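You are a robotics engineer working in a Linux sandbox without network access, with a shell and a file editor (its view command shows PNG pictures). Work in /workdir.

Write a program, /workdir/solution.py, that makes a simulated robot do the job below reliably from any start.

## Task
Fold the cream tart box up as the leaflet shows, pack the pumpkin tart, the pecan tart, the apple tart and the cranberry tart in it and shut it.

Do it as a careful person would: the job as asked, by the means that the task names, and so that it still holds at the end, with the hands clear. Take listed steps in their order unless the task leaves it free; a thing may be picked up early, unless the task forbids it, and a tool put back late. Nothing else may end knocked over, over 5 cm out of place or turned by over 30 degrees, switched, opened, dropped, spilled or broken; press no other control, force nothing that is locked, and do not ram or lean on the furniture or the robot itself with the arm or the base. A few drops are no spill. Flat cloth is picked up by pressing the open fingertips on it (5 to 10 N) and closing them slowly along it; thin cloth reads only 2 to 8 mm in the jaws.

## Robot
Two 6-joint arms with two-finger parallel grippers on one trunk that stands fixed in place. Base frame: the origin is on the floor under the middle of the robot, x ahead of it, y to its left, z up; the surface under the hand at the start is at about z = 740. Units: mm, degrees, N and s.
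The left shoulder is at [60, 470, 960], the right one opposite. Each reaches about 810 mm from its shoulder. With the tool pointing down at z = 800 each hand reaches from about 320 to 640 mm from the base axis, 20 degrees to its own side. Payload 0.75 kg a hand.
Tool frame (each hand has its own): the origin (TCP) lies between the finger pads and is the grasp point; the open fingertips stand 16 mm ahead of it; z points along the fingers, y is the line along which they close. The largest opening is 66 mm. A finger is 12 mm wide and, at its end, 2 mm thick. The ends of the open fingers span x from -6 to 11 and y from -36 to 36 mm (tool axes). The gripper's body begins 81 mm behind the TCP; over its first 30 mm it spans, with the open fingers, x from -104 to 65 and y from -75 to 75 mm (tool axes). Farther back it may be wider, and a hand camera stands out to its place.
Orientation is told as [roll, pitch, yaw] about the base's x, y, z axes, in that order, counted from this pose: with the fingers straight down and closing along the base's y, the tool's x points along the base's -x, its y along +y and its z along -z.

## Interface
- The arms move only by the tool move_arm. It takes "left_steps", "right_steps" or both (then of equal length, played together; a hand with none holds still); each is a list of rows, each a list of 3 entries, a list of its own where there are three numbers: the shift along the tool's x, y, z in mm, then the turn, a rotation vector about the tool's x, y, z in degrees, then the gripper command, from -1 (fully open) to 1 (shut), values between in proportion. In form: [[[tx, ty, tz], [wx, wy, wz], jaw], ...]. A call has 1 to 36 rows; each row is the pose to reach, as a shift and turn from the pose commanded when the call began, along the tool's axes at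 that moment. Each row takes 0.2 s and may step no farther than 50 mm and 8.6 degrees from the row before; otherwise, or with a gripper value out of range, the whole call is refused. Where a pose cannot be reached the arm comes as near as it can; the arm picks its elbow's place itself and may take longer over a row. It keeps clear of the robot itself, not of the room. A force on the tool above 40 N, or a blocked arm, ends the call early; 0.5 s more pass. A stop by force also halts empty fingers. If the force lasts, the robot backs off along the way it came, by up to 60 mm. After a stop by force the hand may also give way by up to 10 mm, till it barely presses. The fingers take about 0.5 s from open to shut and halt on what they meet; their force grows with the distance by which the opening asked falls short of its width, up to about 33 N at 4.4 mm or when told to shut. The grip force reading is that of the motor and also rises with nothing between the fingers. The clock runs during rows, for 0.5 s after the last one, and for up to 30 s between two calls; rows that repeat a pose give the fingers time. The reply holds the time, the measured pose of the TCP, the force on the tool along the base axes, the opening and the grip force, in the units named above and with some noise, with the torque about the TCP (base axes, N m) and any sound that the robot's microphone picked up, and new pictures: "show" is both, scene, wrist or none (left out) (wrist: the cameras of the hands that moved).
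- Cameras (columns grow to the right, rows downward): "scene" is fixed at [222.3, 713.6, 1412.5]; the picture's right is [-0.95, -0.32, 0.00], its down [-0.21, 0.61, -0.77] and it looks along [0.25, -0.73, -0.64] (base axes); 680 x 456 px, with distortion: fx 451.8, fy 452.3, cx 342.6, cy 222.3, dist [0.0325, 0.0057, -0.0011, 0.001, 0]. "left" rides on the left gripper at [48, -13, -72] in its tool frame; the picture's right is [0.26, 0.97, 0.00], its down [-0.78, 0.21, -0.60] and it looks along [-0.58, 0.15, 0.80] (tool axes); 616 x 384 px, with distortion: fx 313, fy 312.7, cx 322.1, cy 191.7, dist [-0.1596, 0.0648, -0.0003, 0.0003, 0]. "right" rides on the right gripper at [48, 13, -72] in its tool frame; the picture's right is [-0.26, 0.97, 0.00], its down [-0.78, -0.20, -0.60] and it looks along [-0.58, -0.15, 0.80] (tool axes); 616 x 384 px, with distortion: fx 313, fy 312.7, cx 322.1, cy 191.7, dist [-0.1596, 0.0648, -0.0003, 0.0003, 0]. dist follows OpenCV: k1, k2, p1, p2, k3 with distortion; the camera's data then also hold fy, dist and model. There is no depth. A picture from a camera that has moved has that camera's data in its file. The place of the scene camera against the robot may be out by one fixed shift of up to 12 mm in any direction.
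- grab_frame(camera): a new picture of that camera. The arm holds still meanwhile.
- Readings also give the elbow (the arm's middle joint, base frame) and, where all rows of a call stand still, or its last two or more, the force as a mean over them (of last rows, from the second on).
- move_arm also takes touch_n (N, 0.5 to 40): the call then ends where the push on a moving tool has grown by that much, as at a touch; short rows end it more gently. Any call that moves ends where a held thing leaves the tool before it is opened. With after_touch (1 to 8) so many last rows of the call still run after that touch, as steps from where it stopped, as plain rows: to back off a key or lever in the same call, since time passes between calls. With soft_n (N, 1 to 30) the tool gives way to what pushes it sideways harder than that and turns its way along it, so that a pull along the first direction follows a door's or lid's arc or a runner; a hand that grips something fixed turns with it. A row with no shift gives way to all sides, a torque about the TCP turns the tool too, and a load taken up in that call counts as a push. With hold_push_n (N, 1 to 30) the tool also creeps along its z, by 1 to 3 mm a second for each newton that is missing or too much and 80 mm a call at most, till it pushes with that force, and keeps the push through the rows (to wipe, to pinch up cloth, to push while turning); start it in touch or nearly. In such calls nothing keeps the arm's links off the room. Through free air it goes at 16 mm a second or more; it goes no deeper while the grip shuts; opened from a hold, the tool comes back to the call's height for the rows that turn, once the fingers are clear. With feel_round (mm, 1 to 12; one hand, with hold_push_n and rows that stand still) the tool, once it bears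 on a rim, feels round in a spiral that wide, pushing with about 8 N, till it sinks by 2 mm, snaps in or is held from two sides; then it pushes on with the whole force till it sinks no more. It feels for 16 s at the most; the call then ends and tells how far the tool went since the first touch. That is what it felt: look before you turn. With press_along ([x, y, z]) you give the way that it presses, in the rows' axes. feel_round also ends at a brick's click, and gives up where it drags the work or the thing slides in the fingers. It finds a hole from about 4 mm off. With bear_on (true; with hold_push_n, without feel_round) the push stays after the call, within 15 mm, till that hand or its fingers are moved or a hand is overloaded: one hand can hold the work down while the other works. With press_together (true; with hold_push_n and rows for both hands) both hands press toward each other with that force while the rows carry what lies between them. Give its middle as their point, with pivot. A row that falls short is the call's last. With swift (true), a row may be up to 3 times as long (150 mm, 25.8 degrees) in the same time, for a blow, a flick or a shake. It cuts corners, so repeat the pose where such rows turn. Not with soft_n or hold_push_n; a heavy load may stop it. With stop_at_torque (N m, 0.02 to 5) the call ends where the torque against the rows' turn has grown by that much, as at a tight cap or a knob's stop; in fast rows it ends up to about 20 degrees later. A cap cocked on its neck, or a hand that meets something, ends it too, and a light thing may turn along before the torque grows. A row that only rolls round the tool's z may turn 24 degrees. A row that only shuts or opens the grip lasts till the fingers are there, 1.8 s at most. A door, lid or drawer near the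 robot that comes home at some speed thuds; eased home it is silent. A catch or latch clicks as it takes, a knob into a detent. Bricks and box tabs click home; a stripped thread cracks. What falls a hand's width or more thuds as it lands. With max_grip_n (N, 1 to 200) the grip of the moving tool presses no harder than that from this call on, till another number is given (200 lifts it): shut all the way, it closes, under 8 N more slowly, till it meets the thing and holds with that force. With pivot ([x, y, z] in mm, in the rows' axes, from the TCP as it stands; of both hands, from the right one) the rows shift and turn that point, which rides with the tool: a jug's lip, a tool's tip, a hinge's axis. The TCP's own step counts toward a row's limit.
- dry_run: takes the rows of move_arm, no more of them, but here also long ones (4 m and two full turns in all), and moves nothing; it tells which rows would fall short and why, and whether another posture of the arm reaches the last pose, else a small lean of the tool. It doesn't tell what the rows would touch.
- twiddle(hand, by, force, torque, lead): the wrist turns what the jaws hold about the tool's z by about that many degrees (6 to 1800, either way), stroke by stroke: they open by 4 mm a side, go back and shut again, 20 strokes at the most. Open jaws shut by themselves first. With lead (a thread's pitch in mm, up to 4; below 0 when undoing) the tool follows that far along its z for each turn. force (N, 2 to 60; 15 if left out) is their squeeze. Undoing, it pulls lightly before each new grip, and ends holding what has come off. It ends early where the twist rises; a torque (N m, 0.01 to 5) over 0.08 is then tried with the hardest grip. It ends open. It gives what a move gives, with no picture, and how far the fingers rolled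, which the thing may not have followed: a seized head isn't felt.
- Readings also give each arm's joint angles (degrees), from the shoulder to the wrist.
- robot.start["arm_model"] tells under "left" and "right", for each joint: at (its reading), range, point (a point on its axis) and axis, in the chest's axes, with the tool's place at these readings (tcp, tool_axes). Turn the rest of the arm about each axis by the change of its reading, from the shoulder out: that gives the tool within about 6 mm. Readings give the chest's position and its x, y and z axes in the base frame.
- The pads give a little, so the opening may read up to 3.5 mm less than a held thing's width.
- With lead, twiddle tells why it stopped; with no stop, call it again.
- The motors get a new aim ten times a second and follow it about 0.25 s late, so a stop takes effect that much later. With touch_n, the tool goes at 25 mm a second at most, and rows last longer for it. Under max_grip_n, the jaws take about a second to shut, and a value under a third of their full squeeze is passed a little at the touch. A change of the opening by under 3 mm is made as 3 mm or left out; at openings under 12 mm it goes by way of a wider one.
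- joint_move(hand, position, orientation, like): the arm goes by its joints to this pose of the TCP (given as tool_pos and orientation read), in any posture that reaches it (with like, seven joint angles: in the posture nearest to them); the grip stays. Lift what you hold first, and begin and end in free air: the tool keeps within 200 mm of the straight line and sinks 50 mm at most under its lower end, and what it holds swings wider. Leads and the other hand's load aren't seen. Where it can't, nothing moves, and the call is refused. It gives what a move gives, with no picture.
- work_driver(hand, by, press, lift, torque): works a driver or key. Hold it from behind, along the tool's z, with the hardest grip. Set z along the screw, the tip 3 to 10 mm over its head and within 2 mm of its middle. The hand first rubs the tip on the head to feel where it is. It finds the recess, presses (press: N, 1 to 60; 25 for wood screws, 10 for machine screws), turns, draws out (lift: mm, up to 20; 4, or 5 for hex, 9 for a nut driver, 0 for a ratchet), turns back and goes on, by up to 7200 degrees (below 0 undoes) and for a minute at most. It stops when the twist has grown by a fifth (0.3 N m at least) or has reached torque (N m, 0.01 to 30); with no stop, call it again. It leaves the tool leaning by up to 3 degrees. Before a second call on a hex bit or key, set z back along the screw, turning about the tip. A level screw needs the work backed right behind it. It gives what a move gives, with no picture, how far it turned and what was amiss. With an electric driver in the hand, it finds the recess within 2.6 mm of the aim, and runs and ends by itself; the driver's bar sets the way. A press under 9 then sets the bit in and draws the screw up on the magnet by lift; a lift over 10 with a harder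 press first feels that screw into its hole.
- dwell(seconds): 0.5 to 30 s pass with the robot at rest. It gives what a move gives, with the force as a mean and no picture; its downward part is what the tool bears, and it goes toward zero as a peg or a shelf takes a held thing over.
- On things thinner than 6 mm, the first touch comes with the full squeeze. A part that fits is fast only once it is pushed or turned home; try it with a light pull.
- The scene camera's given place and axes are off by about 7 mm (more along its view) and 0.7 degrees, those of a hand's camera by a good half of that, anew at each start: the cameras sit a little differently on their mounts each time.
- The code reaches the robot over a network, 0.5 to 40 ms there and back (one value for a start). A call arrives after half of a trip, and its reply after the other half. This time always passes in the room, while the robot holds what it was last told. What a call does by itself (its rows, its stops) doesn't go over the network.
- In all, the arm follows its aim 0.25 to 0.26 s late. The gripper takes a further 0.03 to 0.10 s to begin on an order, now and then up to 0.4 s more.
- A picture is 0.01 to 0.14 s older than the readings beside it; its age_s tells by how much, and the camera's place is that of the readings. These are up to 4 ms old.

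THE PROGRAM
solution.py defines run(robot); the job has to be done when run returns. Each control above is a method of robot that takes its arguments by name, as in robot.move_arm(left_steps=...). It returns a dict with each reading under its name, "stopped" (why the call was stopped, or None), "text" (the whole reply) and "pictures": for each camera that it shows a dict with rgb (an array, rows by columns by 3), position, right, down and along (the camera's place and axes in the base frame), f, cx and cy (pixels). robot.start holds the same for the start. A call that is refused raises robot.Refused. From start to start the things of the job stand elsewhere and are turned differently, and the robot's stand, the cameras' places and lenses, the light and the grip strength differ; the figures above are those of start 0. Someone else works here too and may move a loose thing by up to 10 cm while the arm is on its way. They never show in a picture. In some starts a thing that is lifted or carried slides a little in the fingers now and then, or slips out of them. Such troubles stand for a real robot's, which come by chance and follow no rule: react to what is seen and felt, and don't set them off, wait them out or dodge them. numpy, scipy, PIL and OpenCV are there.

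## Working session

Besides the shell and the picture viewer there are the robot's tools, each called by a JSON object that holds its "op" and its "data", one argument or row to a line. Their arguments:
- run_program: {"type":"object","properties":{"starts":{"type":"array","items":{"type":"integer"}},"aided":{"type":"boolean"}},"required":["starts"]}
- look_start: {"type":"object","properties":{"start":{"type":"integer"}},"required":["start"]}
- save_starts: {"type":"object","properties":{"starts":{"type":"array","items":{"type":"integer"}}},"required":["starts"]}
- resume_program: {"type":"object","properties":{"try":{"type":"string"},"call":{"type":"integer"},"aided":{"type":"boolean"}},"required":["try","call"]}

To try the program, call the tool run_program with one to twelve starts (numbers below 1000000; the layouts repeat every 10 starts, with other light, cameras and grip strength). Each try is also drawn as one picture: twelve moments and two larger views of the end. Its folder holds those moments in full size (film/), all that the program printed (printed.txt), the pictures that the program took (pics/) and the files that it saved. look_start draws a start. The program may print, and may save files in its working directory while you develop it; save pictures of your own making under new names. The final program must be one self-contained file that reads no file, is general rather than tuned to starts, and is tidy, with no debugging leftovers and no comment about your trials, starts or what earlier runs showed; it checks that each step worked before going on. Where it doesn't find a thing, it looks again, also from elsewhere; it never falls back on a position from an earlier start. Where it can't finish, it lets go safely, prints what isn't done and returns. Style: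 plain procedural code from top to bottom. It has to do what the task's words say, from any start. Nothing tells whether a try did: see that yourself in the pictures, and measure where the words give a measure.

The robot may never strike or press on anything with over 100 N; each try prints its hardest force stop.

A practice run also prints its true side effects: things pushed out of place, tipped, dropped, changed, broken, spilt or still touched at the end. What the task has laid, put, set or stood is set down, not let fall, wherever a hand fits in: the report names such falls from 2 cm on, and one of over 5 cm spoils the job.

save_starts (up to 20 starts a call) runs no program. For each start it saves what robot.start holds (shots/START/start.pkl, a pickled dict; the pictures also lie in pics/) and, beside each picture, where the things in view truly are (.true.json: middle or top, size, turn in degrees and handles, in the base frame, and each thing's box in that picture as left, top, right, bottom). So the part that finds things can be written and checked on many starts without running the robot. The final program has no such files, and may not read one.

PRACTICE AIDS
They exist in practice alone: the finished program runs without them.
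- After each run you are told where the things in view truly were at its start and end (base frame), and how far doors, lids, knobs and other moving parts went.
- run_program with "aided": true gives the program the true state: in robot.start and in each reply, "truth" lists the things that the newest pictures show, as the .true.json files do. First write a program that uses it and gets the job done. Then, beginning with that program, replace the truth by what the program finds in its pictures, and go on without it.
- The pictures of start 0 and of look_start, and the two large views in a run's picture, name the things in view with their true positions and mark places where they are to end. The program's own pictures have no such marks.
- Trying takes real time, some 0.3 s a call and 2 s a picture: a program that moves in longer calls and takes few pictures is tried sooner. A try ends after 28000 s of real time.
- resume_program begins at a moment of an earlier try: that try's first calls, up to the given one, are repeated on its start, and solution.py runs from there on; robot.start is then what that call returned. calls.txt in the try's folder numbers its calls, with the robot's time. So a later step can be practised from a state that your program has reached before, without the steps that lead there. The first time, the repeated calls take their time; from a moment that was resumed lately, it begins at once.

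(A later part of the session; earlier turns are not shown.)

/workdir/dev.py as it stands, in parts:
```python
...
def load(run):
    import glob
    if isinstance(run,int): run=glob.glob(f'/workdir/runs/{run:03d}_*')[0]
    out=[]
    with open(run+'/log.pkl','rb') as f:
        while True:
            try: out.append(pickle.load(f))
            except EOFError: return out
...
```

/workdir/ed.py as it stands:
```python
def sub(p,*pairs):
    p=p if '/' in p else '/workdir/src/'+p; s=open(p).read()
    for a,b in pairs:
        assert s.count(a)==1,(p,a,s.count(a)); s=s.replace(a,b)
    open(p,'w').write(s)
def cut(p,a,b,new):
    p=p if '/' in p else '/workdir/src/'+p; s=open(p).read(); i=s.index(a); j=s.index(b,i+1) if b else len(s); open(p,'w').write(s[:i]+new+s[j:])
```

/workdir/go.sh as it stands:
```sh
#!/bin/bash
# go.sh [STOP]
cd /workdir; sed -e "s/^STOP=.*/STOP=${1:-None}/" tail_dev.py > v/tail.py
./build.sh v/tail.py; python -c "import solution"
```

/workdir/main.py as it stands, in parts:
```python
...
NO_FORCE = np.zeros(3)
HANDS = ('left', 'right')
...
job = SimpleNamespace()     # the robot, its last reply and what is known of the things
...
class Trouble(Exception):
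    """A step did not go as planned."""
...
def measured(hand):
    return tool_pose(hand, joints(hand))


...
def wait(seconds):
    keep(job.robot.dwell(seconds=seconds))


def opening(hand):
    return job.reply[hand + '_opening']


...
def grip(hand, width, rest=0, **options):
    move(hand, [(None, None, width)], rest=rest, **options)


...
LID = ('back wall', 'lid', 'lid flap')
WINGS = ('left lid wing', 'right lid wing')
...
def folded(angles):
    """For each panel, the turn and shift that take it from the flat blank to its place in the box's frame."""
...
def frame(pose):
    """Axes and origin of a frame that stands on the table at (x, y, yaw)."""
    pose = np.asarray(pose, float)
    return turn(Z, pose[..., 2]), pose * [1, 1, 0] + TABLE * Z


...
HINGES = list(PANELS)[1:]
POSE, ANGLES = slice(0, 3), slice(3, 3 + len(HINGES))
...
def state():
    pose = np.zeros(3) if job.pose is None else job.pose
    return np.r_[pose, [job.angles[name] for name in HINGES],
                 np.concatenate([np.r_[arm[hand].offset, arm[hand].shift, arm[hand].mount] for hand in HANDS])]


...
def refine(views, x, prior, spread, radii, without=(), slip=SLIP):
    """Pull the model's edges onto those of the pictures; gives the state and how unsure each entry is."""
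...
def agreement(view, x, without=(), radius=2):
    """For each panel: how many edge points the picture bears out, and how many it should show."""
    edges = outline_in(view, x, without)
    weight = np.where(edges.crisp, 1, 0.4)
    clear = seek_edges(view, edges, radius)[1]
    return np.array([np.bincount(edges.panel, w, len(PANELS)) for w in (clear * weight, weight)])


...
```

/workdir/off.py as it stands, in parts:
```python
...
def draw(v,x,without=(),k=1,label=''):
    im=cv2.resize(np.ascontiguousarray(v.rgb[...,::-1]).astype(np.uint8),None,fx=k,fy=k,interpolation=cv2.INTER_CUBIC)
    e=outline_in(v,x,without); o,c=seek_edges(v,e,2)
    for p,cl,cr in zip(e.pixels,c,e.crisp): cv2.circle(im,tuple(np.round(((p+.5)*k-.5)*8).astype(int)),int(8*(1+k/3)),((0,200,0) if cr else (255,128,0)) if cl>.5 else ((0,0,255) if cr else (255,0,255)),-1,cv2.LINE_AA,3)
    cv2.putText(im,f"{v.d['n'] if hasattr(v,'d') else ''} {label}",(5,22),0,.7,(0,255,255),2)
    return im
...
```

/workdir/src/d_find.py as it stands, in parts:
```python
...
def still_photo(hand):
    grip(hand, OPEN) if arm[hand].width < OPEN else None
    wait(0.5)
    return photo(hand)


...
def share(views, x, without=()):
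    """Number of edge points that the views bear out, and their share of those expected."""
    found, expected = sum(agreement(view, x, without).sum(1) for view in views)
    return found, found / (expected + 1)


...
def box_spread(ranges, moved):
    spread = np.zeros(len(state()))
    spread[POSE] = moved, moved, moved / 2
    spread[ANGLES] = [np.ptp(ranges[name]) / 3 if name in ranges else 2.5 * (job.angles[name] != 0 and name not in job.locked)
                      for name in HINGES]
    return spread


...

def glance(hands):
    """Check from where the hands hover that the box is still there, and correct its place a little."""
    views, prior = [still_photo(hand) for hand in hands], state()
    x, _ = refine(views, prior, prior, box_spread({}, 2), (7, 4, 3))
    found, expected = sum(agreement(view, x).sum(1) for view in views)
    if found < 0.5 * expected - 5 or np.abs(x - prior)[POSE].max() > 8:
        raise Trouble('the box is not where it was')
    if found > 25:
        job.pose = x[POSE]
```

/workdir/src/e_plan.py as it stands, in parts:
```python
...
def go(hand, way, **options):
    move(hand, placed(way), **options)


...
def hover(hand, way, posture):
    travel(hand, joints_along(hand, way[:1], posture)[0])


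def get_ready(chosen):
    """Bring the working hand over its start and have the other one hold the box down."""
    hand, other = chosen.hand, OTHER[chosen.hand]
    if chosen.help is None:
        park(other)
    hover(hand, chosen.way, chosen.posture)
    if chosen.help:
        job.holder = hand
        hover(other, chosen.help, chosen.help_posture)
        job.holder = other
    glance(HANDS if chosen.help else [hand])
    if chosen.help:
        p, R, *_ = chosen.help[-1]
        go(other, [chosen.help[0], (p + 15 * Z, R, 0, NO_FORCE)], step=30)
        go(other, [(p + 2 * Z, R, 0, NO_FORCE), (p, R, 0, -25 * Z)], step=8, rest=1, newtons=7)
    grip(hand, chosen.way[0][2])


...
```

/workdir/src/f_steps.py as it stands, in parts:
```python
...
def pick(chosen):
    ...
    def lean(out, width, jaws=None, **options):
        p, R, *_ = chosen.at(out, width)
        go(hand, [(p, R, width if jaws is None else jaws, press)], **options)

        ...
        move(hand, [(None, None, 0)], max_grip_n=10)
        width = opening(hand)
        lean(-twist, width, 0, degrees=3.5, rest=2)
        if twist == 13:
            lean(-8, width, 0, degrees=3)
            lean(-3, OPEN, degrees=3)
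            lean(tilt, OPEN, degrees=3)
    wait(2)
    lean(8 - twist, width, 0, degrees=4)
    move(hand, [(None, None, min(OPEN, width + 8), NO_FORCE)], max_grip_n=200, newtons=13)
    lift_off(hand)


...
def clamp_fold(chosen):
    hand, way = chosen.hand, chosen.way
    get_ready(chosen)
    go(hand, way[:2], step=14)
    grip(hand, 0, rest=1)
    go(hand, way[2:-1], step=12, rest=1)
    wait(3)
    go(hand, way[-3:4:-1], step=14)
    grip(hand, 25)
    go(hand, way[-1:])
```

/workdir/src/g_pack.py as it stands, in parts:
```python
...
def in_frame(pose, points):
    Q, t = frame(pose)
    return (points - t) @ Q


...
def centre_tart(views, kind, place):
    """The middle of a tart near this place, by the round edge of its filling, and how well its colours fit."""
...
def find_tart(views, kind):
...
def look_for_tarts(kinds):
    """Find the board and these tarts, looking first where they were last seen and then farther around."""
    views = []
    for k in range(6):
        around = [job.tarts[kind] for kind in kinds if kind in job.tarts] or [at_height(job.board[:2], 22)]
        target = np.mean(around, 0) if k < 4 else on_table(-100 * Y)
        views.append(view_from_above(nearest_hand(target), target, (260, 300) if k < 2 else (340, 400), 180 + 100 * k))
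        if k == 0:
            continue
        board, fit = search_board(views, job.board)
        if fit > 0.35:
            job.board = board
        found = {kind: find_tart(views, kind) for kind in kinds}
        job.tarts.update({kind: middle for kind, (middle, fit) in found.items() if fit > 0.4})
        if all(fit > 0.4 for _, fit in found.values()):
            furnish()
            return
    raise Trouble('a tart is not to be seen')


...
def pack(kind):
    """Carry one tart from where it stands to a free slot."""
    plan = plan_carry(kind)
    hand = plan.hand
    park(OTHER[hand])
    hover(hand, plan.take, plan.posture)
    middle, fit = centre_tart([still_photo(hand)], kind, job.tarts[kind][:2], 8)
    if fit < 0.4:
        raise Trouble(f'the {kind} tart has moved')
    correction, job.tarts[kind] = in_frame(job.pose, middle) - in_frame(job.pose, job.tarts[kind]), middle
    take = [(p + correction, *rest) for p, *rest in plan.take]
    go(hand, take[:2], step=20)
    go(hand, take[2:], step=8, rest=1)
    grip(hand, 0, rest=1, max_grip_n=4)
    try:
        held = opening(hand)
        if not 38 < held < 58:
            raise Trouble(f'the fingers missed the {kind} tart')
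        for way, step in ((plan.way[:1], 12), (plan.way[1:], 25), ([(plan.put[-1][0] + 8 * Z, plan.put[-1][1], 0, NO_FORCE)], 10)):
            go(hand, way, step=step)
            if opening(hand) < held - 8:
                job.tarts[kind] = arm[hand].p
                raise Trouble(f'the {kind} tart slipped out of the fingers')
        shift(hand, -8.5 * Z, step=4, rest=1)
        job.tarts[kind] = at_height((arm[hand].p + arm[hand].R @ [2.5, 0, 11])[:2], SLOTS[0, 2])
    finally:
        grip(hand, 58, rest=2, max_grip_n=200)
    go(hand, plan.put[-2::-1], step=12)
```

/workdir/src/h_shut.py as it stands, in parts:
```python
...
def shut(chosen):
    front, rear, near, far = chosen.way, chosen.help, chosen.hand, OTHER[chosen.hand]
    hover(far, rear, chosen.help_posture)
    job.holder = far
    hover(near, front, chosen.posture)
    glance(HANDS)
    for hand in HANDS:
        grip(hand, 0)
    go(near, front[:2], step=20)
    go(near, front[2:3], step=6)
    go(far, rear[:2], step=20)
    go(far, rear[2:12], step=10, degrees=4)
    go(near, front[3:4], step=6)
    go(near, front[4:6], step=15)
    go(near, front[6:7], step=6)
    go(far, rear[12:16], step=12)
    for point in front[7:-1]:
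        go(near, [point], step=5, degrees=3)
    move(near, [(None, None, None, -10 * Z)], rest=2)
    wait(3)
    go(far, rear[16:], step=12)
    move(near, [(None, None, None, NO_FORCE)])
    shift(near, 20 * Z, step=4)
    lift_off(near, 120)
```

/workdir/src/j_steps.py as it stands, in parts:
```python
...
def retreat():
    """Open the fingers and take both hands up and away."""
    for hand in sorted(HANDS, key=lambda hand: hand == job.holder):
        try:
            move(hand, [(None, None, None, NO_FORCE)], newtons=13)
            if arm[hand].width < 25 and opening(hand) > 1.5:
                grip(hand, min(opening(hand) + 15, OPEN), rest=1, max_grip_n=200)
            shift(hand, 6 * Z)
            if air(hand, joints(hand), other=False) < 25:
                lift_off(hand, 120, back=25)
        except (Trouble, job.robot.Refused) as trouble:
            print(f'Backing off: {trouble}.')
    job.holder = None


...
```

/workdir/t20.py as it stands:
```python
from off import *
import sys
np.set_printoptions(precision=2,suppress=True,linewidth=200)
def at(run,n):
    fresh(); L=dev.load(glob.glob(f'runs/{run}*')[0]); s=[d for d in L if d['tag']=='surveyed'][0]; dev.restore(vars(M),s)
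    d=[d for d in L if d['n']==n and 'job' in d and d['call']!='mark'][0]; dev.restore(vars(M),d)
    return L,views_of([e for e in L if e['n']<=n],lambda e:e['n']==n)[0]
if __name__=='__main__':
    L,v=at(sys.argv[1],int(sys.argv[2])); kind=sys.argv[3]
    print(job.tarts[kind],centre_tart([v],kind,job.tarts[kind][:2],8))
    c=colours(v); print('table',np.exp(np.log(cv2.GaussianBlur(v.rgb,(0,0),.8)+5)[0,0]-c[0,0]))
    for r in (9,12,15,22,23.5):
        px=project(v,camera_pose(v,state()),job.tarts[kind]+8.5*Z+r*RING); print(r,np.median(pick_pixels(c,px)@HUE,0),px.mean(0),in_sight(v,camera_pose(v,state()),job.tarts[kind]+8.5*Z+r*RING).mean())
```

```bash
cd /workdir && cat > t22.py <<'EOF'
from t20 import *
np.set_printoptions(precision=1)
for n,m in ((653,657),(701,705),(550,554),(596,600)):
    L=dev.load(glob.glob('runs/077*')[0]); n=max(d['n'] for d in L if d['n']<=n and d['call']=='grab_frame'); L,v=at('077',n)
    T=[d for d in L if d['n']==n and 'things' in d][0]['things']; A={**job.angles,**{k:T['cream tart box '+k]['now'] for k in HINGES if 'cream tart box '+k in T}}
    job.reply=[d['r'] for d in L if d['n']==m and d['call']=='move_arm'][0]; p,R=measured('left'); Q,t=frame(job.pose)
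    name,flat=('lid flap',[0,328,0]) if n>620 else ('left lid wing',[-119,254,0]) if n<570 else ('right lid wing',[119,254,0])
    for a in (job.angles,A):
        S,u=folded(a)[name]; print(n,[round(a[k],1) for k in LID+WINGS],'edge in tool',(t+Q@(u+S@flat)-p)@R,job.pose)
L,v=at('077',651); im=draw(v,state(),k=3)[0:700,600:1300]; cv2.imwrite('v/a.png',im)
EOF
python t22.py
```

```text
653 [np.float64(41.6), np.float64(9.4), np.float64(-20.2), np.float64(87.2), np.float64(84.0)] edge in tool [ 3.2  3.6 -6.1] [381.1 -25.8 -29.7]
653 [39.1, 12.5, -18.7, 86.4, 83.7] edge in tool [ 3.2  2.7 -5.9] [381.1 -25.8 -29.7]
701 [np.float64(14.2), np.float64(30.7), np.float64(-20.9), np.float64(86.5), np.float64(84.3)] edge in tool [ 4.7  1.7 -8. ] [380.1 -26.6 -30.1]
701 [14.2, 30.2, -17.5, 86.4, 83.7] edge in tool [ 4.7  0.8 -8.4] [380.1 -26.6 -30.1]
550 [np.float64(41.6), np.float64(12.2), np.float64(17.5), np.float64(-0.0), np.float64(1.3)] edge in tool [-4.8  2.7 12.1] [387.9 -84.7   6.4]
550 [41.4, 12.5, 17.1, 0.1, 0.2] edge in tool [-4.9  2.9 12.1] [387.9 -84.7   6.4]
596 [np.float64(40.4), np.float64(12.4), np.float64(2.4), np.float64(87.1), np.float64(-0.6)] edge in tool [-4.5  0.1 11.5] [383.1 -74.4   6.2]
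596 [40.0, 12.2, 2.4, 86.4, 0.2] edge in tool [-4.6  0.9 11.6] [383.1 -74.4   6.2]
```

View /workdir/v/a.png

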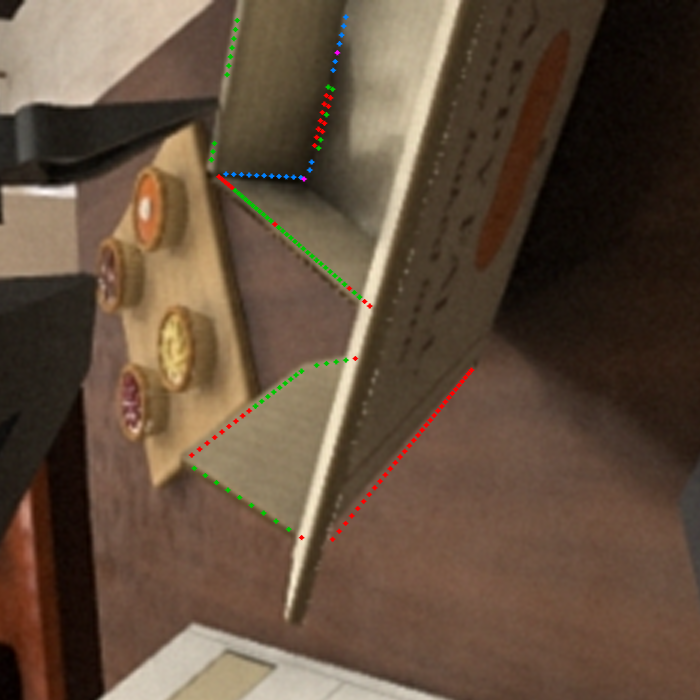

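```bash
cd /workdir && head -3 runs/077_start2/calls.txt | cut -c1-150; tail -2 runs/077_start2/calls.txt | cut -c1-150; ls runs/077_start2; cat > v/e1.py <<'EOF'
from ed import sub,cut
cut('d_find.py','def glance',None,'''def glance(hand, earlier=()):
    """Check from where the hand hovers that the box is still there, and correct its place a little."""
    views, prior = [*earlier, still_photo(hand)], state()
    x, _ = refine(views, prior, prior, box_spread({}, 2), (7, 4, 3))
    found, expected = agreement(views[-1], x).sum(1)
    if found < 0.4 * expected - 8 or np.abs(x - prior)[POSE].max() > 8:
        raise Trouble('the box is not where it was')
    if share(views, x)[0] > 25:
        job.pose = x[POSE]
    return views
''')
cut('e_plan.py','    if chosen.help:\n        job.holder = hand','    grip(hand, chosen.way[0][2])','''    views = []
    if chosen.help:
        job.holder = hand
        hover(other, chosen.help, chosen.help_posture)
        job.holder = other
        views = glance(other)
        p, R, *_ = chosen.help[-1]
        go(other, [chosen.help[0], (p + 15 * Z, R, 0, NO_FORCE)], step=30)
        go(other, [(p + 2 * Z, R, 0, NO_FORCE), (p, R, 0, -25 * Z)], step=8, rest=1, newtons=7)
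    glance(hand, views)
''')
sub('h_shut.py',('glance(HANDS)','glance(near, glance(far))'))
sub('f_steps.py',('''    wait(2)
    lean(8 - twist, width, 0, degrees=4)
''','''    if opening(hand) > width - 14:
        wait(2)
        lean(8 - twist, width, 0, degrees=4)
'''),('''    grip(hand, 0, rest=1)
    go(hand, way[2:-1], step=12, rest=1)
''','''    grip(hand, 0, rest=1)
    if opening(hand) < 0.8:
        grip(hand, 30)
        go(hand, way[:1], step=14)
        raise Trouble('the fingers missed the card')
    go(hand, way[2:-1], step=12, rest=1)
'''))
sub('g_pack.py',('''    middle, fit = centre_tart([still_photo(hand)], kind, job.tarts[kind][:2], 8)
    if fit < 0.4:
        raise Trouble(f'the {kind} tart has moved')
    correction, job.tarts[kind] = in_frame(job.pose, middle) - in_frame(job.pose, job.tarts[kind]), middle
''','''    middle, fit = find_tart([still_photo(hand)], kind)
    correction = (in_frame(job.pose, middle) - in_frame(job.pose, job.tarts[kind])) / 2
    if fit < 0.12 or np.linalg.norm(correction) > 3.5:
        raise Trouble(f'the {kind} tart is not where it was')
'''))
sub('j_steps.py',('opening(hand) > 1.5','opening(hand) > 0.8'))
EOF
PYTHONPATH=. python v/e1.py; ./go.sh; grep -n "glance" src/*.py
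```

```text
1 1.5 s joint_move
2 3.6 s joint_move
3 4.6 s dwell
785 1314.5 s move_arm
786 1315.9 s joint_move
calls.txt
film
film.png
log.pkl
marks.pkl
out.txt
pics
printed.txt
solution.py
surveyed.pkl
src/d_find.py:376:def glance(hand, earlier=()):
src/e_plan.py:220:        views = glance(other)
src/e_plan.py:224:    glance(hand, views)
src/h_shut.py:66:    glance(near, glance(far))
```

{"op": "resume_program", "data": {
  "try": "077_start2",
  "call": 732,
  "aided": true
}}

```text
start 2: the program ran to its end; ended at 1376 s after 93 calls; force stops 1, the hardest at 45 N; side effects: none; picture: runs/078_start2/film.png
truly, at the start (base frame, mm): cream tart box middle [482.0, 13.0, 741.0], turned 14.0 degrees; pumpkin tart middle [403.0, -270.0, 762.0], turned -68.0 degrees; cream tart box inside top [482.0, 15.0, 743.0], turned 14.0 degrees; pecan tart middle [436.0, -350.0, 762.0], turned -28.0 degrees; apple tart middle [492.0, -234.0, 762.0], turned 12.0 degrees; cranberry tart middle [524.0, -313.0, 762.0], turned 52.0 degrees; serving board middle [464.0, -292.0, 746.0], turned -68.0 degrees; cream tart box left side middle [379.0, -14.0, 741.0], turned to -0.0 degrees (shut 90.0, open 0.0); cream tart box left back ear middle [352.0, 90.0, 741.0], turned to 0.0 degrees (shut 90.0, open 0.0); cream tart box inner wall middle [523.0, -146.0, 741.0], turned to -0.0 degrees (shut 90.0, open 0.0); cream tart box left front ear middle [405.0, -118.0, 741.0], turned to -0.0 degrees (shut 90.0, open 0.0); cream tart box wall top middle [516.0, -119.0, 741.0], turned to -0.0 degrees (shut 90.0, open 0.0); cream tart box left lid wing middle [336.0, 195.0, 741.0], turned to 0.0 degrees (shut 90.0, open 0.0); cream tart box back wall middle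 [456.0, 117.0, 741.0], turned to -0.0 degrees (shut 90.0, open 0.0); cream tart box front wall middle [509.0, -91.0, 741.0], turned to -0.0 degrees (shut 90.0, open 0.0); cream tart box lid middle [430.0, 216.0, 741.0], turned to 0.0 degrees (shut 90.0, open 0.0)
truly, at the end (base frame, mm): cream tart box middle [374.0, -24.0, 741.0], turned -29.0 degrees; pumpkin tart middle [387.0, -62.0, 753.0], turned -67.0 degrees; cream tart box inside top [375.0, -23.0, 743.0], turned -29.0 degrees; pecan tart middle [333.0, -34.0, 753.0], turned -9.0 degrees; apple tart middle [418.0, -11.0, 753.0], turned 12.0 degrees; cranberry tart middle [480.0, -263.0, 762.0], turned 52.0 degrees; cream tart box left lid wing middle [397.0, 178.0, 811.0], turned to 86.4 degrees (shut 90.0, open 0.0); cream tart box lid flap middle [500.0, 202.0, 855.0], turned to 60.9 degrees (shut 90.0, open 0.0); serving board middle [464.0, -292.0, 746.0], turned -68.0 degrees; cream tart box wall top middle [336.0, -93.0, 793.0], turned to 90.2 degrees (shut 90.0, open 0.0); cream tart box right front ear middle [382.0, -118.0, 767.0], turned to 89.6 degrees (shut 90.0, open 0.0); cream tart box front wall middle [335.0, -96.0, 767.0], turned to 89.4 degrees (shut 90.0, open 0.0); cream tart box lid middle [470.0, 147.0, 793.0], turned to 21.2 degrees (shut 90.0, open 0.0); cream tart box inner wall middle [338.0, -89.0, 767.0], turned to 89.0 degrees (shut 90.0, open 0.0); cream tart box left front ear middle [290.0, -67.0, 767.0], turned to 89.6 degrees (shut 90.0, open 0.0); cream tart box right side middle [446.0, -64.0, 767.0], turned to 89.2 degrees (shut 90.0, open 0.0)
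truly, parts that move: cream tart box left side turns from 90 (shut) to 0 (open) degrees: -0 at the start, -0 to 89.2 on the way, 89.2 at the end; cream tart box left back ear turns from 90 (shut) to 0 (open) degrees: 0 at the start, 0 to 90 on the way, 88.7 at the end; cream tart box inner wall turns from 90 (shut) to 0 (open) degrees: -0 at the start, -0 to 111.3 on the way, 89 at the end; cream tart box left front ear turns from 90 (shut) to 0 (open) degrees: -0 at the start, -0 to 93.1 on the way, 89.6 at the end; cream tart box wall top turns from 90 (shut) to 0 (open) degrees: -0 at the start, -0 to 113.4 on the way, 90.2 at the end; cream tart box left lid wing turns from 90 (shut) to 0 (open) degrees: 0 at the start, 0 to 156.5 on the way, 86.4 at the end; cream tart box back wall turns from 90 (shut) to 0 (open) degrees: -0 at the start, -0.2 to 90.5 on the way, 11.6 at the end; cream tart box front wall turns from 90 (shut) to 0 (open) degrees: -0 at the start, -0.7 to 90.5 on the way, 89.4 at the end
```

```bash
cd /workdir && ls runs | tail -5 && tail -n 60 runs/078_start2/out.txt | cut -c1-260; ls runs/078_start2
```

```text
075_start6
075_start7
076_start2
077_start2
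078_start2
resumed /workdir/runs/077_start2/marks.pkl step16 732 off 0.30
16 pack the pumpkin tart n 732 t 1215
   tarts pumpkin [ 32.  -27.7] err [  3.2 -10.5   0. ] n 751
17 pack the pecan tart n 751 t 1253
   tarts pecan [-31.4 -28.1] err [ 2.1 -7.3  0. ] n 770
18 pack the apple tart n 770 t 1288
   tarts apple [31.6 31.3] err [  1.3 -10.1   0. ] n 789
19 pack the cranberry tart n 789 t 1318
Trying to pack the cranberry tart: the fingers missed the cranberry tart.
   tarts pumpkin [ 28.4 -26.6] err [ 0.8 -7.8  0. ] pecan [-31.6 -28. ] err [ 1.9 -7.   0. ] apple [32.9 31.8] err [  2.7 -10.3   0. ] cranberry [ 270.2 -180.6] err [ 40.9 -60.6   0. ] n 820
GIVING UP a tart is not to be seen
calls 825 robot s 1375.6 real s 223 cpu 46 05:10:10
calls.txt
film
film.png
log.pkl
marks.pkl
out.txt
pics
printed.txt
solution.py
surveyed.pkl
```

```bash
cd /workdir && wc -l src/* && cat src/g_pack.py
```

```text
   404 src/a_arm.py
    74 src/b_box.py
   263 src/c_see.py
   385 src/d_find.py
   243 src/e_plan.py
   282 src/f_steps.py
   223 src/g_pack.py
    84 src/h_shut.py
   118 src/i_place.py
   103 src/j_steps.py
    34 src/z_run.py
  2213 total


# ---------------------------------------------------------------- the tarts

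# Colours over that of the table, as logarithms: green, red less green, green less blue.
FILLINGS = {'pumpkin': (0.35, 0.28, 0.56), 'pecan': (-0.08, 0.19, 0.15), 'apple': (0.87, -0.16, 0.35), 'cranberry': (-0.55, 0.65, -0.22)}
CRUST = np.array([0.55, -0.02, 0.3])
HUE = np.array([[0, 1, 0], [1, -1, 0], [0, 1, -1.0]]).T
HUE_SPREAD = np.array([0.45, 0.07, 0.13])
RING = turn(Z, np.arange(0, 360, 10))[:, :, 0]
HALF_TART, FILLING_TOP = 10.0, 18.5
SLOTS = np.array([(x, y, 2 * CARD + HALF_TART) for y in (32, -29) for x in (31, -31)])
TART_LEANS = (0, 10, -10, 20, -20, 28, -28, 35, -35, 42, -42)


def like_colour(c, colour):
    spread = HUE_SPREAD + 0.25 * np.maximum(np.abs(colour) - 0.2, 0) * [0, 1, 1]
    return np.exp(-(((c @ HUE - colour) / spread) ** 2).sum(-1) / 2)


def like_filling(c, kind):
    """The fillings are glossy, so some white light may be added to their colours."""
    light = (WOOD * np.exp(FILLINGS[kind] @ np.linalg.inv(HUE)) / 255) ** 2.2
    return np.max([like_colour(c, np.log(255 * (light + sheen) ** (1 / 2.2) / WOOD) @ HUE) for sheen in (0, 0.015, 0.04)], 0)


def in_frame(pose, points):
    Q, t = frame(pose)
    return (points - t) @ Q


def support(place):
    """Height over the table of what lies under this place."""
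    if (np.abs(in_frame(job.pose, at_height(place, 0))[:2]) < 80).all():
        return 2 * CARD
    return BOARD_TOP * (np.abs(in_frame(job.board, at_height(place, 0))[:2]) < [90, 105]).all()


def centre_tart(views, kind, place):
    """The middle of a tart near this place, by the round edge of its filling, and how well its colours fit."""
    height, walls = support(place), box_blocks()
    across = (CRUST - FILLINGS[kind]) / HUE_SPREAD ** 2
    across /= across @ (CRUST - FILLINGS[kind])

    def rings(view, places, radii):
        points = at_height(places, height + FILLING_TOP)[..., None, None, :] + np.array(radii)[:, None, None] * RING
        return pick_pixels(colours(view), project(view, camera_pose(view, state()), points))

    def shown(view):
        return in_sight(view, camera_pose(view, state()), at_height(place, height + FILLING_TOP) + 24 * RING, walls)

    for spacing in (2, 0.7, 0.25):
        places, score = place + lattice(np.arange(-5, 6), np.arange(-5, 6))[:, :2] * spacing, np.zeros(121)
        for view in views:
            crust = np.clip((rings(view, places, (17, 18.5, 21.5, 23)) @ HUE - FILLINGS[kind]) @ across, 0, 1)
            score += ([-1, -1, 1, 1] @ crust) @ shown(view)
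        place = places[score.argmax()]
    seen = np.array([shown(view) for view in views])
    fits = np.array([[like_filling(rings(view, place, (9, 12, 15)), kind).mean(0),
                      like_colour(rings(view, place, (22, 23.5)), CRUST).max(0)] for view in views])
    fit = (fits * seen[:, None]).sum((0, 2)).min() / max(seen.sum(), 1)
    return at_height(place, height + HALF_TART), fit * (seen.any(0).mean() > 0.6)


def find_tart(views, kind):
    disc = lattice(np.arange(-33, 34, 3), np.arange(-33, 34, 3))
    radius, found = np.hypot(*disc[:, :2].T), []
    weights = 3.0 * ((radius > 6) & (radius < 18)) - ((radius > 24) & (radius < 33))
    for height in (FILLING_TOP + BOARD_TOP, FILLING_TOP + CARD):
        for pose, _ in search(views, lambda c: (2 * like_filling(c, kind) - 0.8) * not_robot(c), disc + height * Z, weights, [0]):
            found.append(centre_tart(views, kind, pose[:2]))
    return max(found, key=lambda f: f[1])


def view_from_above(hand, target, distances, turned):
    """A photo as steeply down on the target as the arm manages, from the side given by turned where there is a choice."""
    qs = viewpoints(hand, target, distances)
    if not len(qs):
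        raise Trouble(f'the {hand} arm finds no place to look from')
    p, R = forward(hand, qs)
    sight = unit(p + R @ job.first_views[hand].place - target)
    return photo_from(hand, qs[(sight @ unit(Z + 0.3 * turn(Z, turned) @ X) - np.abs(qs - joints(hand)).max(1) / 1500).argmax()])


def nearest_hand(point):
    return min(HANDS, key=lambda hand: np.linalg.norm(point - SHOULDER[hand]))


def look_for_tarts(kinds):
    """Find the board and these tarts, looking first where they were last seen and then farther around."""
    views = []
    for k in range(6):
        around = [job.tarts[kind] for kind in kinds if kind in job.tarts] or [at_height(job.board[:2], 22)]
        target = np.mean(around, 0) if k < 4 else on_table(-100 * Y)
        views.append(view_from_above(nearest_hand(target), target, (260, 300) if k < 2 else (340, 400), 180 + 100 * k))
        if k == 0:
            continue
        board, fit = search_board(views, job.board)
        if fit > 0.35:
            job.board = board
        found = {kind: find_tart(views, kind) for kind in kinds}
        job.tarts.update({kind: middle for kind, (middle, fit) in found.items() if fit > 0.4})
        if all(fit > 0.4 for _, fit in found.values()):
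            furnish()
            return
    raise Trouble('a tart is not to be seen')


def tart_blocks(middles):
    return [block(turn(Z, a), middle, (-24, -11, -HALF_TART), (24, 11, HALF_TART)) for middle in middles for a in (0, 45, 90, 135)]


def is_packed(kind):
    return (np.abs(in_frame(job.pose, job.tarts[kind])[:2] - [0, 1.5]) < [45, 40]).all()


def furnish():
    """Bring the list of things that the arms keep clear of up to date."""
    loose = [middle for middle in job.tarts.values() if support(middle[:2]) == 0]
    job.room = job.fixed + [board_block(job.board)] + [block(np.eye(3), middle, (-27, -27, -10), (27, 27, 14)) for middle in loose]
    job.packed = [block(np.eye(3), job.tarts[kind], (-27, -27, -10), (27, 27, 12)) for kind in job.tarts if is_packed(kind)]


def grasp_choices(box, middle, leans, width):
    """Ways to bring the fingers down on both sides of a tart."""
    choices = []
    for lean, heading in itertools.product(leans, range(0, 360, 10)):
        R = turn(Z, heading) @ turn(Y, -lean) @ DOWN
        way = [spot(middle + (1 + up) * Z - R @ [2.5, 0, 11], R, width, box) for up in (75, 35, 0)]
        choices.append(option(abs(lean) / 7, way, lean=lean, heading=heading))
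    return choices


def takes(kind, box):
    """The ways in which a hand can take this tart, in the box's frame, best first and with their scores."""
    middles = {name: in_frame(job.pose, middle) for name, middle in job.tarts.items()}
    choices = grasp_choices(box, middles.pop(kind), TART_LEANS, OPEN)
    choices = [c for c in choices if clearance(c, tart_blocks(middles.values())) > 0]
    found = []
    for hand in HANDS if choices else ():
        room, posture = reach_room(hand, choices, job.pose[None], job.fixed)
        found += [(min(2 * r, c.clear) - c.cost, hand, c, k) for c, r, k in zip(choices, room[0], posture[0]) if r > 0]
    if not found:
        raise Trouble(f'no hand reaches the {kind} tart')
    return sorted(found, key=lambda f: -f[0])


def allot_slots():
    """The tarts that are farthest away need the most lean, so they get the slots that are farthest from the arm."""
    shoulder = SHOULDER[nearest_hand(at_height(job.board[:2], 0))]
    job.slots = dict(zip(sorted(FILLINGS, key=lambda kind: -np.linalg.norm(job.tarts[kind] - shoulder)), SLOTS))


def plan_put(angles, kind, _):
    _, hand, take, _ = takes(kind, SimpleNamespace(blocks={}))[0]
    earlier = [job.slots[name] for name in itertools.takewhile(kind.__ne__, FILLINGS)]
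    return task(grasp_choices(shape(angles), job.slots[kind], {take.lean, -take.lean}, 58), hands=(hand,), things=tart_blocks(earlier))


def carry_way(hand, take, put, posture, others):
    """The way from the tart's place to its slot, no higher than need be, or None if the arm cannot follow it."""
    (p0, R0, _, _, box, _), p1 = take.way[-1], put.way[-1][0]
    blocks, way = [*box.blocks.values(), *tart_blocks(others)], []
    turned, count = (put.heading - take.heading + 180) % 360 - 180, int(np.linalg.norm(p1 - p0) / 20) + 3
    for t in np.linspace(0, 1, count):
        p, R = (p0 + t * (p1 - p0)) * [1, 1, 0], turn(Z, t * turned) @ R0
        points = np.vstack([HAND_POINTS @ R.T, finger_points(50)[::2] @ R.T, R @ [2.5, 0, 11] + 30 * RING - (HALF_TART + 1) * Z])
        height = next((z for z in range(44, 200, 4) if distance(points + p + z * Z, blocks).min() > 9), 200)
        way.append([p + height * Z, R, 0, NO_FORCE])
    heights = np.pad([p[2] for p, *_ in way], 1, 'edge')
    for k, point in enumerate(way):
        point[0][2] = heights[k:k + 3].max()
    q, room = inverse(hand, *(np.array(part) for part in list(zip(*placed(way + [put.way[-1]])))[:2]))
    return way if room[posture].min() > 2 and np.abs(np.diff(q[posture], axis=0)).max() < 30 else None


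def plan_carry(kind):
    """How to take a tart and where and how to put it: the hand keeps its lean, so that the tart stays level."""
    others = [in_frame(job.pose, middle) for name, middle in job.tarts.items() if name != kind]
    free = [slot for slot in SLOTS if all(np.linalg.norm((slot - other)[:2]) > 53 for other in others)]
    options, pairs = takes(kind, shape(job.angles)), []
    for slot in free:
        for hand in {hand for _, hand, *_ in options}:
            leans = {take.lean for _, by, take, _ in options if by == hand}
            puts = [c for c in grasp_choices(shape(job.angles), slot, leans, 58) if clearance(c, tart_blocks(others)) > 0]
            rooms = reach_room(hand, puts, job.pose[None], job.room)[0][0] if puts else []
            pairs += [(min(room, put.clear) + score - 20 * (slot != job.slots[kind]).any() - abs((put.heading - take.heading + 180) % 360 - 180) / 25, hand, take, put, posture)
                      for put, room in zip(puts, rooms) if room > 0 for score, by, take, posture in options if by == hand and take.lean == put.lean]
    for _, hand, take, put, posture in sorted(pairs, key=lambda pair: -pair[0])[:40]:
        way = carry_way(hand, take, put, posture, others)
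        if way:
            return SimpleNamespace(hand=hand, posture=posture, take=take.way, way=way, put=put.way)
    raise Trouble(f'no way into the box for the {kind} tart')


def pack(kind):
    """Carry one tart from where it stands to a free slot."""
    plan = plan_carry(kind)
    hand = plan.hand
    park(OTHER[hand])
    hover(hand, plan.take, plan.posture)
    middle, fit = find_tart([still_photo(hand)], kind)
    correction = (in_frame(job.pose, middle) - in_frame(job.pose, job.tarts[kind])) / 2
    if fit < 0.12 or np.linalg.norm(correction) > 3.5:
        raise Trouble(f'the {kind} tart is not where it was')
    take = [(p + correction, *rest) for p, *rest in plan.take]
    go(hand, take[:2], step=20)
    go(hand, take[2:], step=8, rest=1)
    grip(hand, 0, rest=1, max_grip_n=4)
    try:
        held = opening(hand)
        if not 38 < held < 58:
            raise Trouble(f'the fingers missed the {kind} tart')
        for way, step in ((plan.way[:1], 12), (plan.way[1:], 25), ([(plan.put[-1][0] + 8 * Z, plan.put[-1][1], 0, NO_FORCE)], 10)):
            go(hand, way, step=step)
            if opening(hand) < held - 8:
                job.tarts[kind] = arm[hand].p
                raise Trouble(f'the {kind} tart slipped out of the fingers')
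        shift(hand, -8.5 * Z, step=4, rest=1)
        job.tarts[kind] = at_height((arm[hand].p + arm[hand].R @ [2.5, 0, 11])[:2], SLOTS[0, 2])
    finally:
        grip(hand, 58, rest=2, max_grip_n=200)
    go(hand, plan.put[-2::-1], step=12)
```

```bash
cd /workdir && cat src/j_steps.py src/z_run.py src/h_shut.py; tail -n 45 runs/078_start2/calls.txt | cut -c1-200; ls runs/078_start2/pics
```

```text
# ---------------------------------------------------------------- the leaflet's steps

def edge_height(name):
    R, t = folded(job.angles)[name]
    return (t + R @ (PANELS[name].hinge + free_edge(name) * PANELS[name].outward))[2] - CARD


def add_step(steps, words, name, plan, act, done, after, top=None, follows=False):
    """after gives, for each hinge that the step may change, its lowest, its usual and its highest angle."""
    before = {**steps[-1].before, **{hinge: a[1] for hinge, a in steps[-1].after.items()}} if steps else job.angles
    step = SimpleNamespace(words=words, name=name, plan=plan, act=act, done=done, after=after, top=top, follows=follows)
    expect(step, before)
    steps.append(step)


def list_steps():
    steps = []

    def lifting(name, after):
        add_step(steps, f'lift the {name}', name, plan_pick, pick, lambda: edge_height(name) > 5, after)

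    def folding(name, plan, act, least, after, top=None):
        add_step(steps, f'fold the {name}', name, plan, act, lambda: job.angles[name] >= least, after, top)

    for side in SIDES:
        lifting(side, {side: (0, 18, 45)})
        folding(side, plan_side, fold_side, 85, {**dict.fromkeys(family(side), (-55, -38, 10)), side: (0, 93, 120)}, 163)
    for ear in FRONT_EARS + BACK_EARS:
        folding(ear, plan_ear, fold_ear, 82, {ear: (-55, 88, 120), PANELS[ear].parent: (60, 83, 105)}, 153)
    lifting('inner wall', {'front wall': (0, 0, 18), 'wall top': (0, 8, 20), 'inner wall': (0, 4, 40)})
    add_step(steps, 'fold the front wall', 'front wall', plan_raise, raise_front,
             lambda: job.angles['front wall'] > 22 and job.angles['wall top'] + job.angles['inner wall'] > 66,
             {'front wall': (0, 42, 80), 'wall top': (0, 68, 90), 'inner wall': (0, 18, 130)})
    add_step(steps, 'roll the inner wall in and lock it', 'inner wall', plan_roll, roll_front,
             lambda: bool(job.locked),
             {'front wall': (20, 90, 96), 'wall top': (0, 86, 90), 'inner wall': (20, 93, 185),
              **dict.fromkeys(SIDES, (75, 90, 96)), **dict.fromkeys(FRONT_EARS, (80, 90, 100))})
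    lifting('lid flap', {'lid flap': (0, 19, 45)})
    lid = {'back wall': (0, 42, 66), 'lid': (-6, 14, 36), 'lid flap': (-30, 15, 36)}
    folding('back wall', plan_lift, lift_lid, 20, lid)
    for wing in WINGS:
        folding(wing, plan_wing, clamp_fold, 84, {**lid, 'lid flap': (-40, 0, 30), wing: (0, 89, 120)}, 168)
    folding('lid flap', plan_flap, clamp_fold, 58, {**lid, 'back wall': (0, 17, 60), 'lid flap': (-30, 72, 100)}, 138)
    for k, kind in enumerate(FILLINGS):
        add_step(steps, f'pack the {kind} tart', kind, plan_put, pack, functools.partial(is_packed, kind), {}, follows=k > 0)
    add_step(steps, 'shut the lid', 'lid', plan_shut, shut, lambda: job.angles['back wall'] > 82 and job.angles['lid'] > 84,
             {'back wall': (10, 88, 93), 'lid': (10, 92, 98), 'lid flap': (60, 86, 100)}, follows=True)
    return steps


def retreat():
    """Open the fingers and take both hands up and away."""
    for hand in sorted(HANDS, key=lambda hand: hand == job.holder):
        try:
            move(hand, [(None, None, None, NO_FORCE)], newtons=13)
            if arm[hand].width < 25 and opening(hand) > 0.8:
                grip(hand, min(opening(hand) + 15, OPEN), rest=1, max_grip_n=200)
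            shift(hand, 6 * Z)
            if air(hand, joints(hand), other=False) < 25:
                lift_off(hand, 120, back=25)
        except (Trouble, job.robot.Refused) as trouble:
            print(f'Backing off: {trouble}.')
    job.holder = None


def check(step, finished):
    """Look at what a step has done."""
    if step.act is pack:
        look_for_tarts([step.name] if finished else list(FILLINGS))
        if not finished:
            look(wide=True)
        return
    if finished:
        job.angles.update({hinge: usual for hinge, (_, usual, _) in step.after.items()})
    look({hinge: (low, high) for hinge, (low, _, high) in step.after.items()}, wide=not finished)
    if step.act is roll_front and job.clicks >= TABS and job.angles['front wall'] > 83:
        job.locked = tuple(step.after)
        job.angles.update({hinge: usual for hinge, (_, usual, _) in step.after.items()})


def carry_out(steps):
    """Do the first of these steps, and again if the pictures show that it has not held."""
    step = steps[0]
    for _ in range(5):
        if step.done():
            return
        finished = False
        try:
            if not step.follows:
                make_room(steps)
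            step.act(step.name if step.act is pack else choose(step.plan(job.angles, step.name, step.top)))
            let_go()
            finished = True
        except (Trouble, job.robot.Refused) as trouble:
            print(f'Trying to {step.words}: {trouble}.')
            retreat()
        check(step, finished)
        if step.top and finished and job.angles[step.name] > 50:
            step.top = min(step.top + 1.2 * (step.after[step.name][1] - job.angles[step.name]), 170)
    if not step.done():
        raise Trouble(f'could not {step.words}')


# ---------------------------------------------------------------- the job

def begin(robot):
    vars(job).update(robot=robot, reply=robot.start, clicks=0, looks=0, holder=None, locked=(),
                     pose=None, angles=dict.fromkeys(PANELS, 0.0), room=[PLATFORM], fixed=[PLATFORM], edge=(X, 0),
                     packed=[], tarts={}, cache={})
    for hand in HANDS:
        arm[hand] = SimpleNamespace(offset=np.zeros(6), shift=np.zeros(3), mount=np.zeros(6), width=OPEN)
        take_up(hand)
    job.first_views = {camera: make_view(camera, picture) for camera, picture in robot.start['pictures'].items()}


def run(robot):
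    begin(robot)
    steps = list_steps()
    try:
        survey([job.first_views['scene']])
        look_for_tarts(list(FILLINGS))
        allot_slots()
        while steps:
            carry_out(steps)
            steps.pop(0)
    except (Trouble, robot.Refused) as trouble:
        print(f'Giving up: {trouble}. Not done: ' + '; '.join(step.words for step in steps) + '.')
        retreat()
    else:
        print('The box is folded, packed and shut.')
    for hand in HANDS:
        try:
            park(hand)
        except (Trouble, robot.Refused) as trouble:
            print(f'The {hand} arm stays where it is: {trouble}.')


# ---------------------------------------------------------------- shutting the lid

def on_outside(box, name, y, off=0.0):
    R, t = box.places[name]
    return t + R @ [0, y, -CARD - off]


def shut_from_behind(angles, scale, along, roll):
    """The shut fingers push the lid up and over, and then go down to back the back wall."""
    hinge, start, way = hinge_frame(shape(angles), 'back wall'), np.array([angles['back wall'], angles['lid']]), []
    # hinge angles, the fingertips' distance from the lid's hinge, and the hand's lean
    stages = ((start - [4, 2], 185, 66), (start - [4, 2], 130, 66), ((35, 12), 130, 66), ((55, 16), 130, 66), ((72, 21), 110, 66),
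              ((84, 24), 80, 66), ((89, 28), 58, 62), ((90, 38), 58, 55), ((90, 48), 60, 48), ((90, 57), 66, 42),
              ((90, 63), 74, 38), ((89, 68), 82, 35))
    for k, (bends, reach, out) in enumerate(stages):
        R = astride(hinge, 66 - (66 - out) * scale, along, 1) @ turn(Z, roll)
        now = shape(angles, zip(LID, np.maximum(bends, start) if k > 1 else bends))
        p = touching(now, 'lid', (0, 134 + min(reach, 130)), R, 0, 0) + max(0, reach - 130) * now.places['lid'][0][:, 1]
        way.append(spot(p, R, 0, now, LID))
    wall = touching(now, 'back wall', (0, 117), R, 0, 0)
    for point in (p + [0, 20, 12], wall + [0, 20, 45], wall + 12 * Y, wall, wall + [0, 40, 10]):
        way.append(spot(point, R, 0, now, LID))
    return way


def shut_from_the_front(angles, along, flip, lean):
    """The fingers back the front wall; then they take the lid's corner, tuck the flap in and press the lid down."""
    def box(lid, flap):
        return shape(angles, zip(LID, (88, lid, flap)))

    hinge, flap, touches = hinge_frame(shape(angles), 'front wall'), min(angles['lid flap'], 88), FRONT + LID
    R = astride(hinge, 45, along, flip)
    wall = touching(box(62, flap), 'front wall', (0, -119.5), R, 0, 0)
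    way = [spot(wall + by, R, 0, box(62, flap), FRONT) for by in ([0, -30, 60], -15 * Y, 0, -35 * Y, [0, -35, 70])]
    # the lid's and the flap's angles, the outer finger's place on the flap, and the fingers' gaps to flap and lid
    for lid, bend, reach, off, above in ((60, flap, 32, 10, 12), (70, flap, 32, 10, 0), (70, flap, 32, 0, 0), (71, 90, 32, 0, 0),
                                         (72, 103, 32, 0, 0), (77, 100, 28, 0, 0), (81, 95, 20, 0, 0)):
        top, front = on_outside(box(lid, bend), 'lid', 262, above), on_outside(box(lid, bend), 'lid flap', 286 + reach, off)
        R = astride(hinge, np.degrees(np.arctan2((top - front)[2], (top - front)[1])), along, flip)
        width = min(np.linalg.norm(top - front), OPEN)
        way.append(spot((top + front) / 2 - R @ fingertip(0, 0), R, width, box(lid, bend), touches))
    R = astride(hinge, lean, along, flip)
    for lid in (81, 86, 90):
        way.append(spot(touching(box(lid, 90), 'lid', (0, 262), R, 52, -flip), R, 52, box(lid, 90), touches))
    return way + [raised(way[-1], 120)]


def plan_shut(angles, *_):
    front = [option(abs(along) / 6 + (lean - 15) / 5, shut_from_the_front(angles, along, flip, lean))
             for along, flip, lean in itertools.product(LEANS, FLIPS, (15, 28))]
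    rear = [option(abs(along) / 6 + 4 * (1 - scale), shut_from_behind(angles, scale, along, roll))
            for scale, along, roll in itertools.product((1, 0.65, 0.3), LEANS, (0, 90, 180, 270))]
    plan = task(front, rear, together=((slice(0, 3), slice(0, 12, 3)), (slice(2, 7), slice(11, 12)),
                                       (slice(6, 7), slice(11, 16)), (slice(6, None), slice(15, 17))))
    plan.boxes = [shape(angles), plan.boxes[-1]]
    return plan


def shut(chosen):
    front, rear, near, far = chosen.way, chosen.help, chosen.hand, OTHER[chosen.hand]
    hover(far, rear, chosen.help_posture)
    job.holder = far
    hover(near, front, chosen.posture)
    glance(near, glance(far))
    for hand in HANDS:
        grip(hand, 0)
    go(near, front[:2], step=20)
    go(near, front[2:3], step=6)
    go(far, rear[:2], step=20)
    go(far, rear[2:12], step=10, degrees=4)
    go(near, front[3:4], step=6)
    go(near, front[4:6], step=15)
    go(near, front[6:7], step=6)
    go(far, rear[12:16], step=12)
    for point in front[7:-1]:
        go(near, [point], step=5, degrees=3)
    move(near, [(None, None, None, -10 * Z)], rest=2)
    wait(3)
    go(far, rear[16:], step=12)
    move(near, [(None, None, None, NO_FORCE)])
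    shift(near, 20 * Z, step=4)
    lift_off(near, 120)
781 1311.1 s move_arm
782 1313.0 s move_arm
783 1314.2 s joint_move
784 1315.1 s move_arm
785 1316.1 s dwell
786 1316.1 s grab_frame
787 1317.1 s joint_move
788 1318.1 s dwell
789 1318.1 s grab_frame
790 1324.4 s joint_move
791 1325.4 s dwell
792 1325.4 s grab_frame
793 1326.8 s move_arm
794 1328.6 s move_arm
795 1333.5 s move_arm
796 1335.0 s move_arm
797 1335.7 s move_arm
798 1336.4 s move_arm
799 1337.2 s move_arm
800 1337.9 s move_arm
801 1339.2 s move_arm
802 1340.8 s joint_move
803 1341.7 s move_arm
804 1342.7 s dwell
805 1342.7 s grab_frame
806 1343.7 s joint_move
807 1344.7 s dwell
808 1344.7 s grab_frame
809 1348.1 s joint_move
810 1349.1 s dwell
811 1349.1 s grab_frame
812 1353.3 s joint_move
813 1354.4 s dwell
814 1354.4 s grab_frame
815 1359.2 s joint_move
816 1360.2 s dwell
817 1360.2 s grab_frame
818 1365.1 s joint_move
819 1366.1 s dwell
820 1366.1 s grab_frame
821 1371.7 s move_arm
822 1372.4 s move_arm
823 1373.1 s move_arm
824 1373.8 s move_arm
825 1375.6 s joint_move
789_right.json
789_right.png
792_right.json
792_right.png
805_right.json
805_right.png
808_right.json
808_right.png
811_right.json
811_right.png
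825_right.json
825_right.png
828_right.json
828_right.png
831_right.json
831_right.png
844_right.json
844_right.png
847_right.json
847_right.png
850_right.json
850_right.png
864_right.json
864_right.png
867_right.json
867_right.png
870_right.json
870_right.png
873_right.json
873_right.png
876_right.json
876_right.png
879_right.json
879_right.png
```

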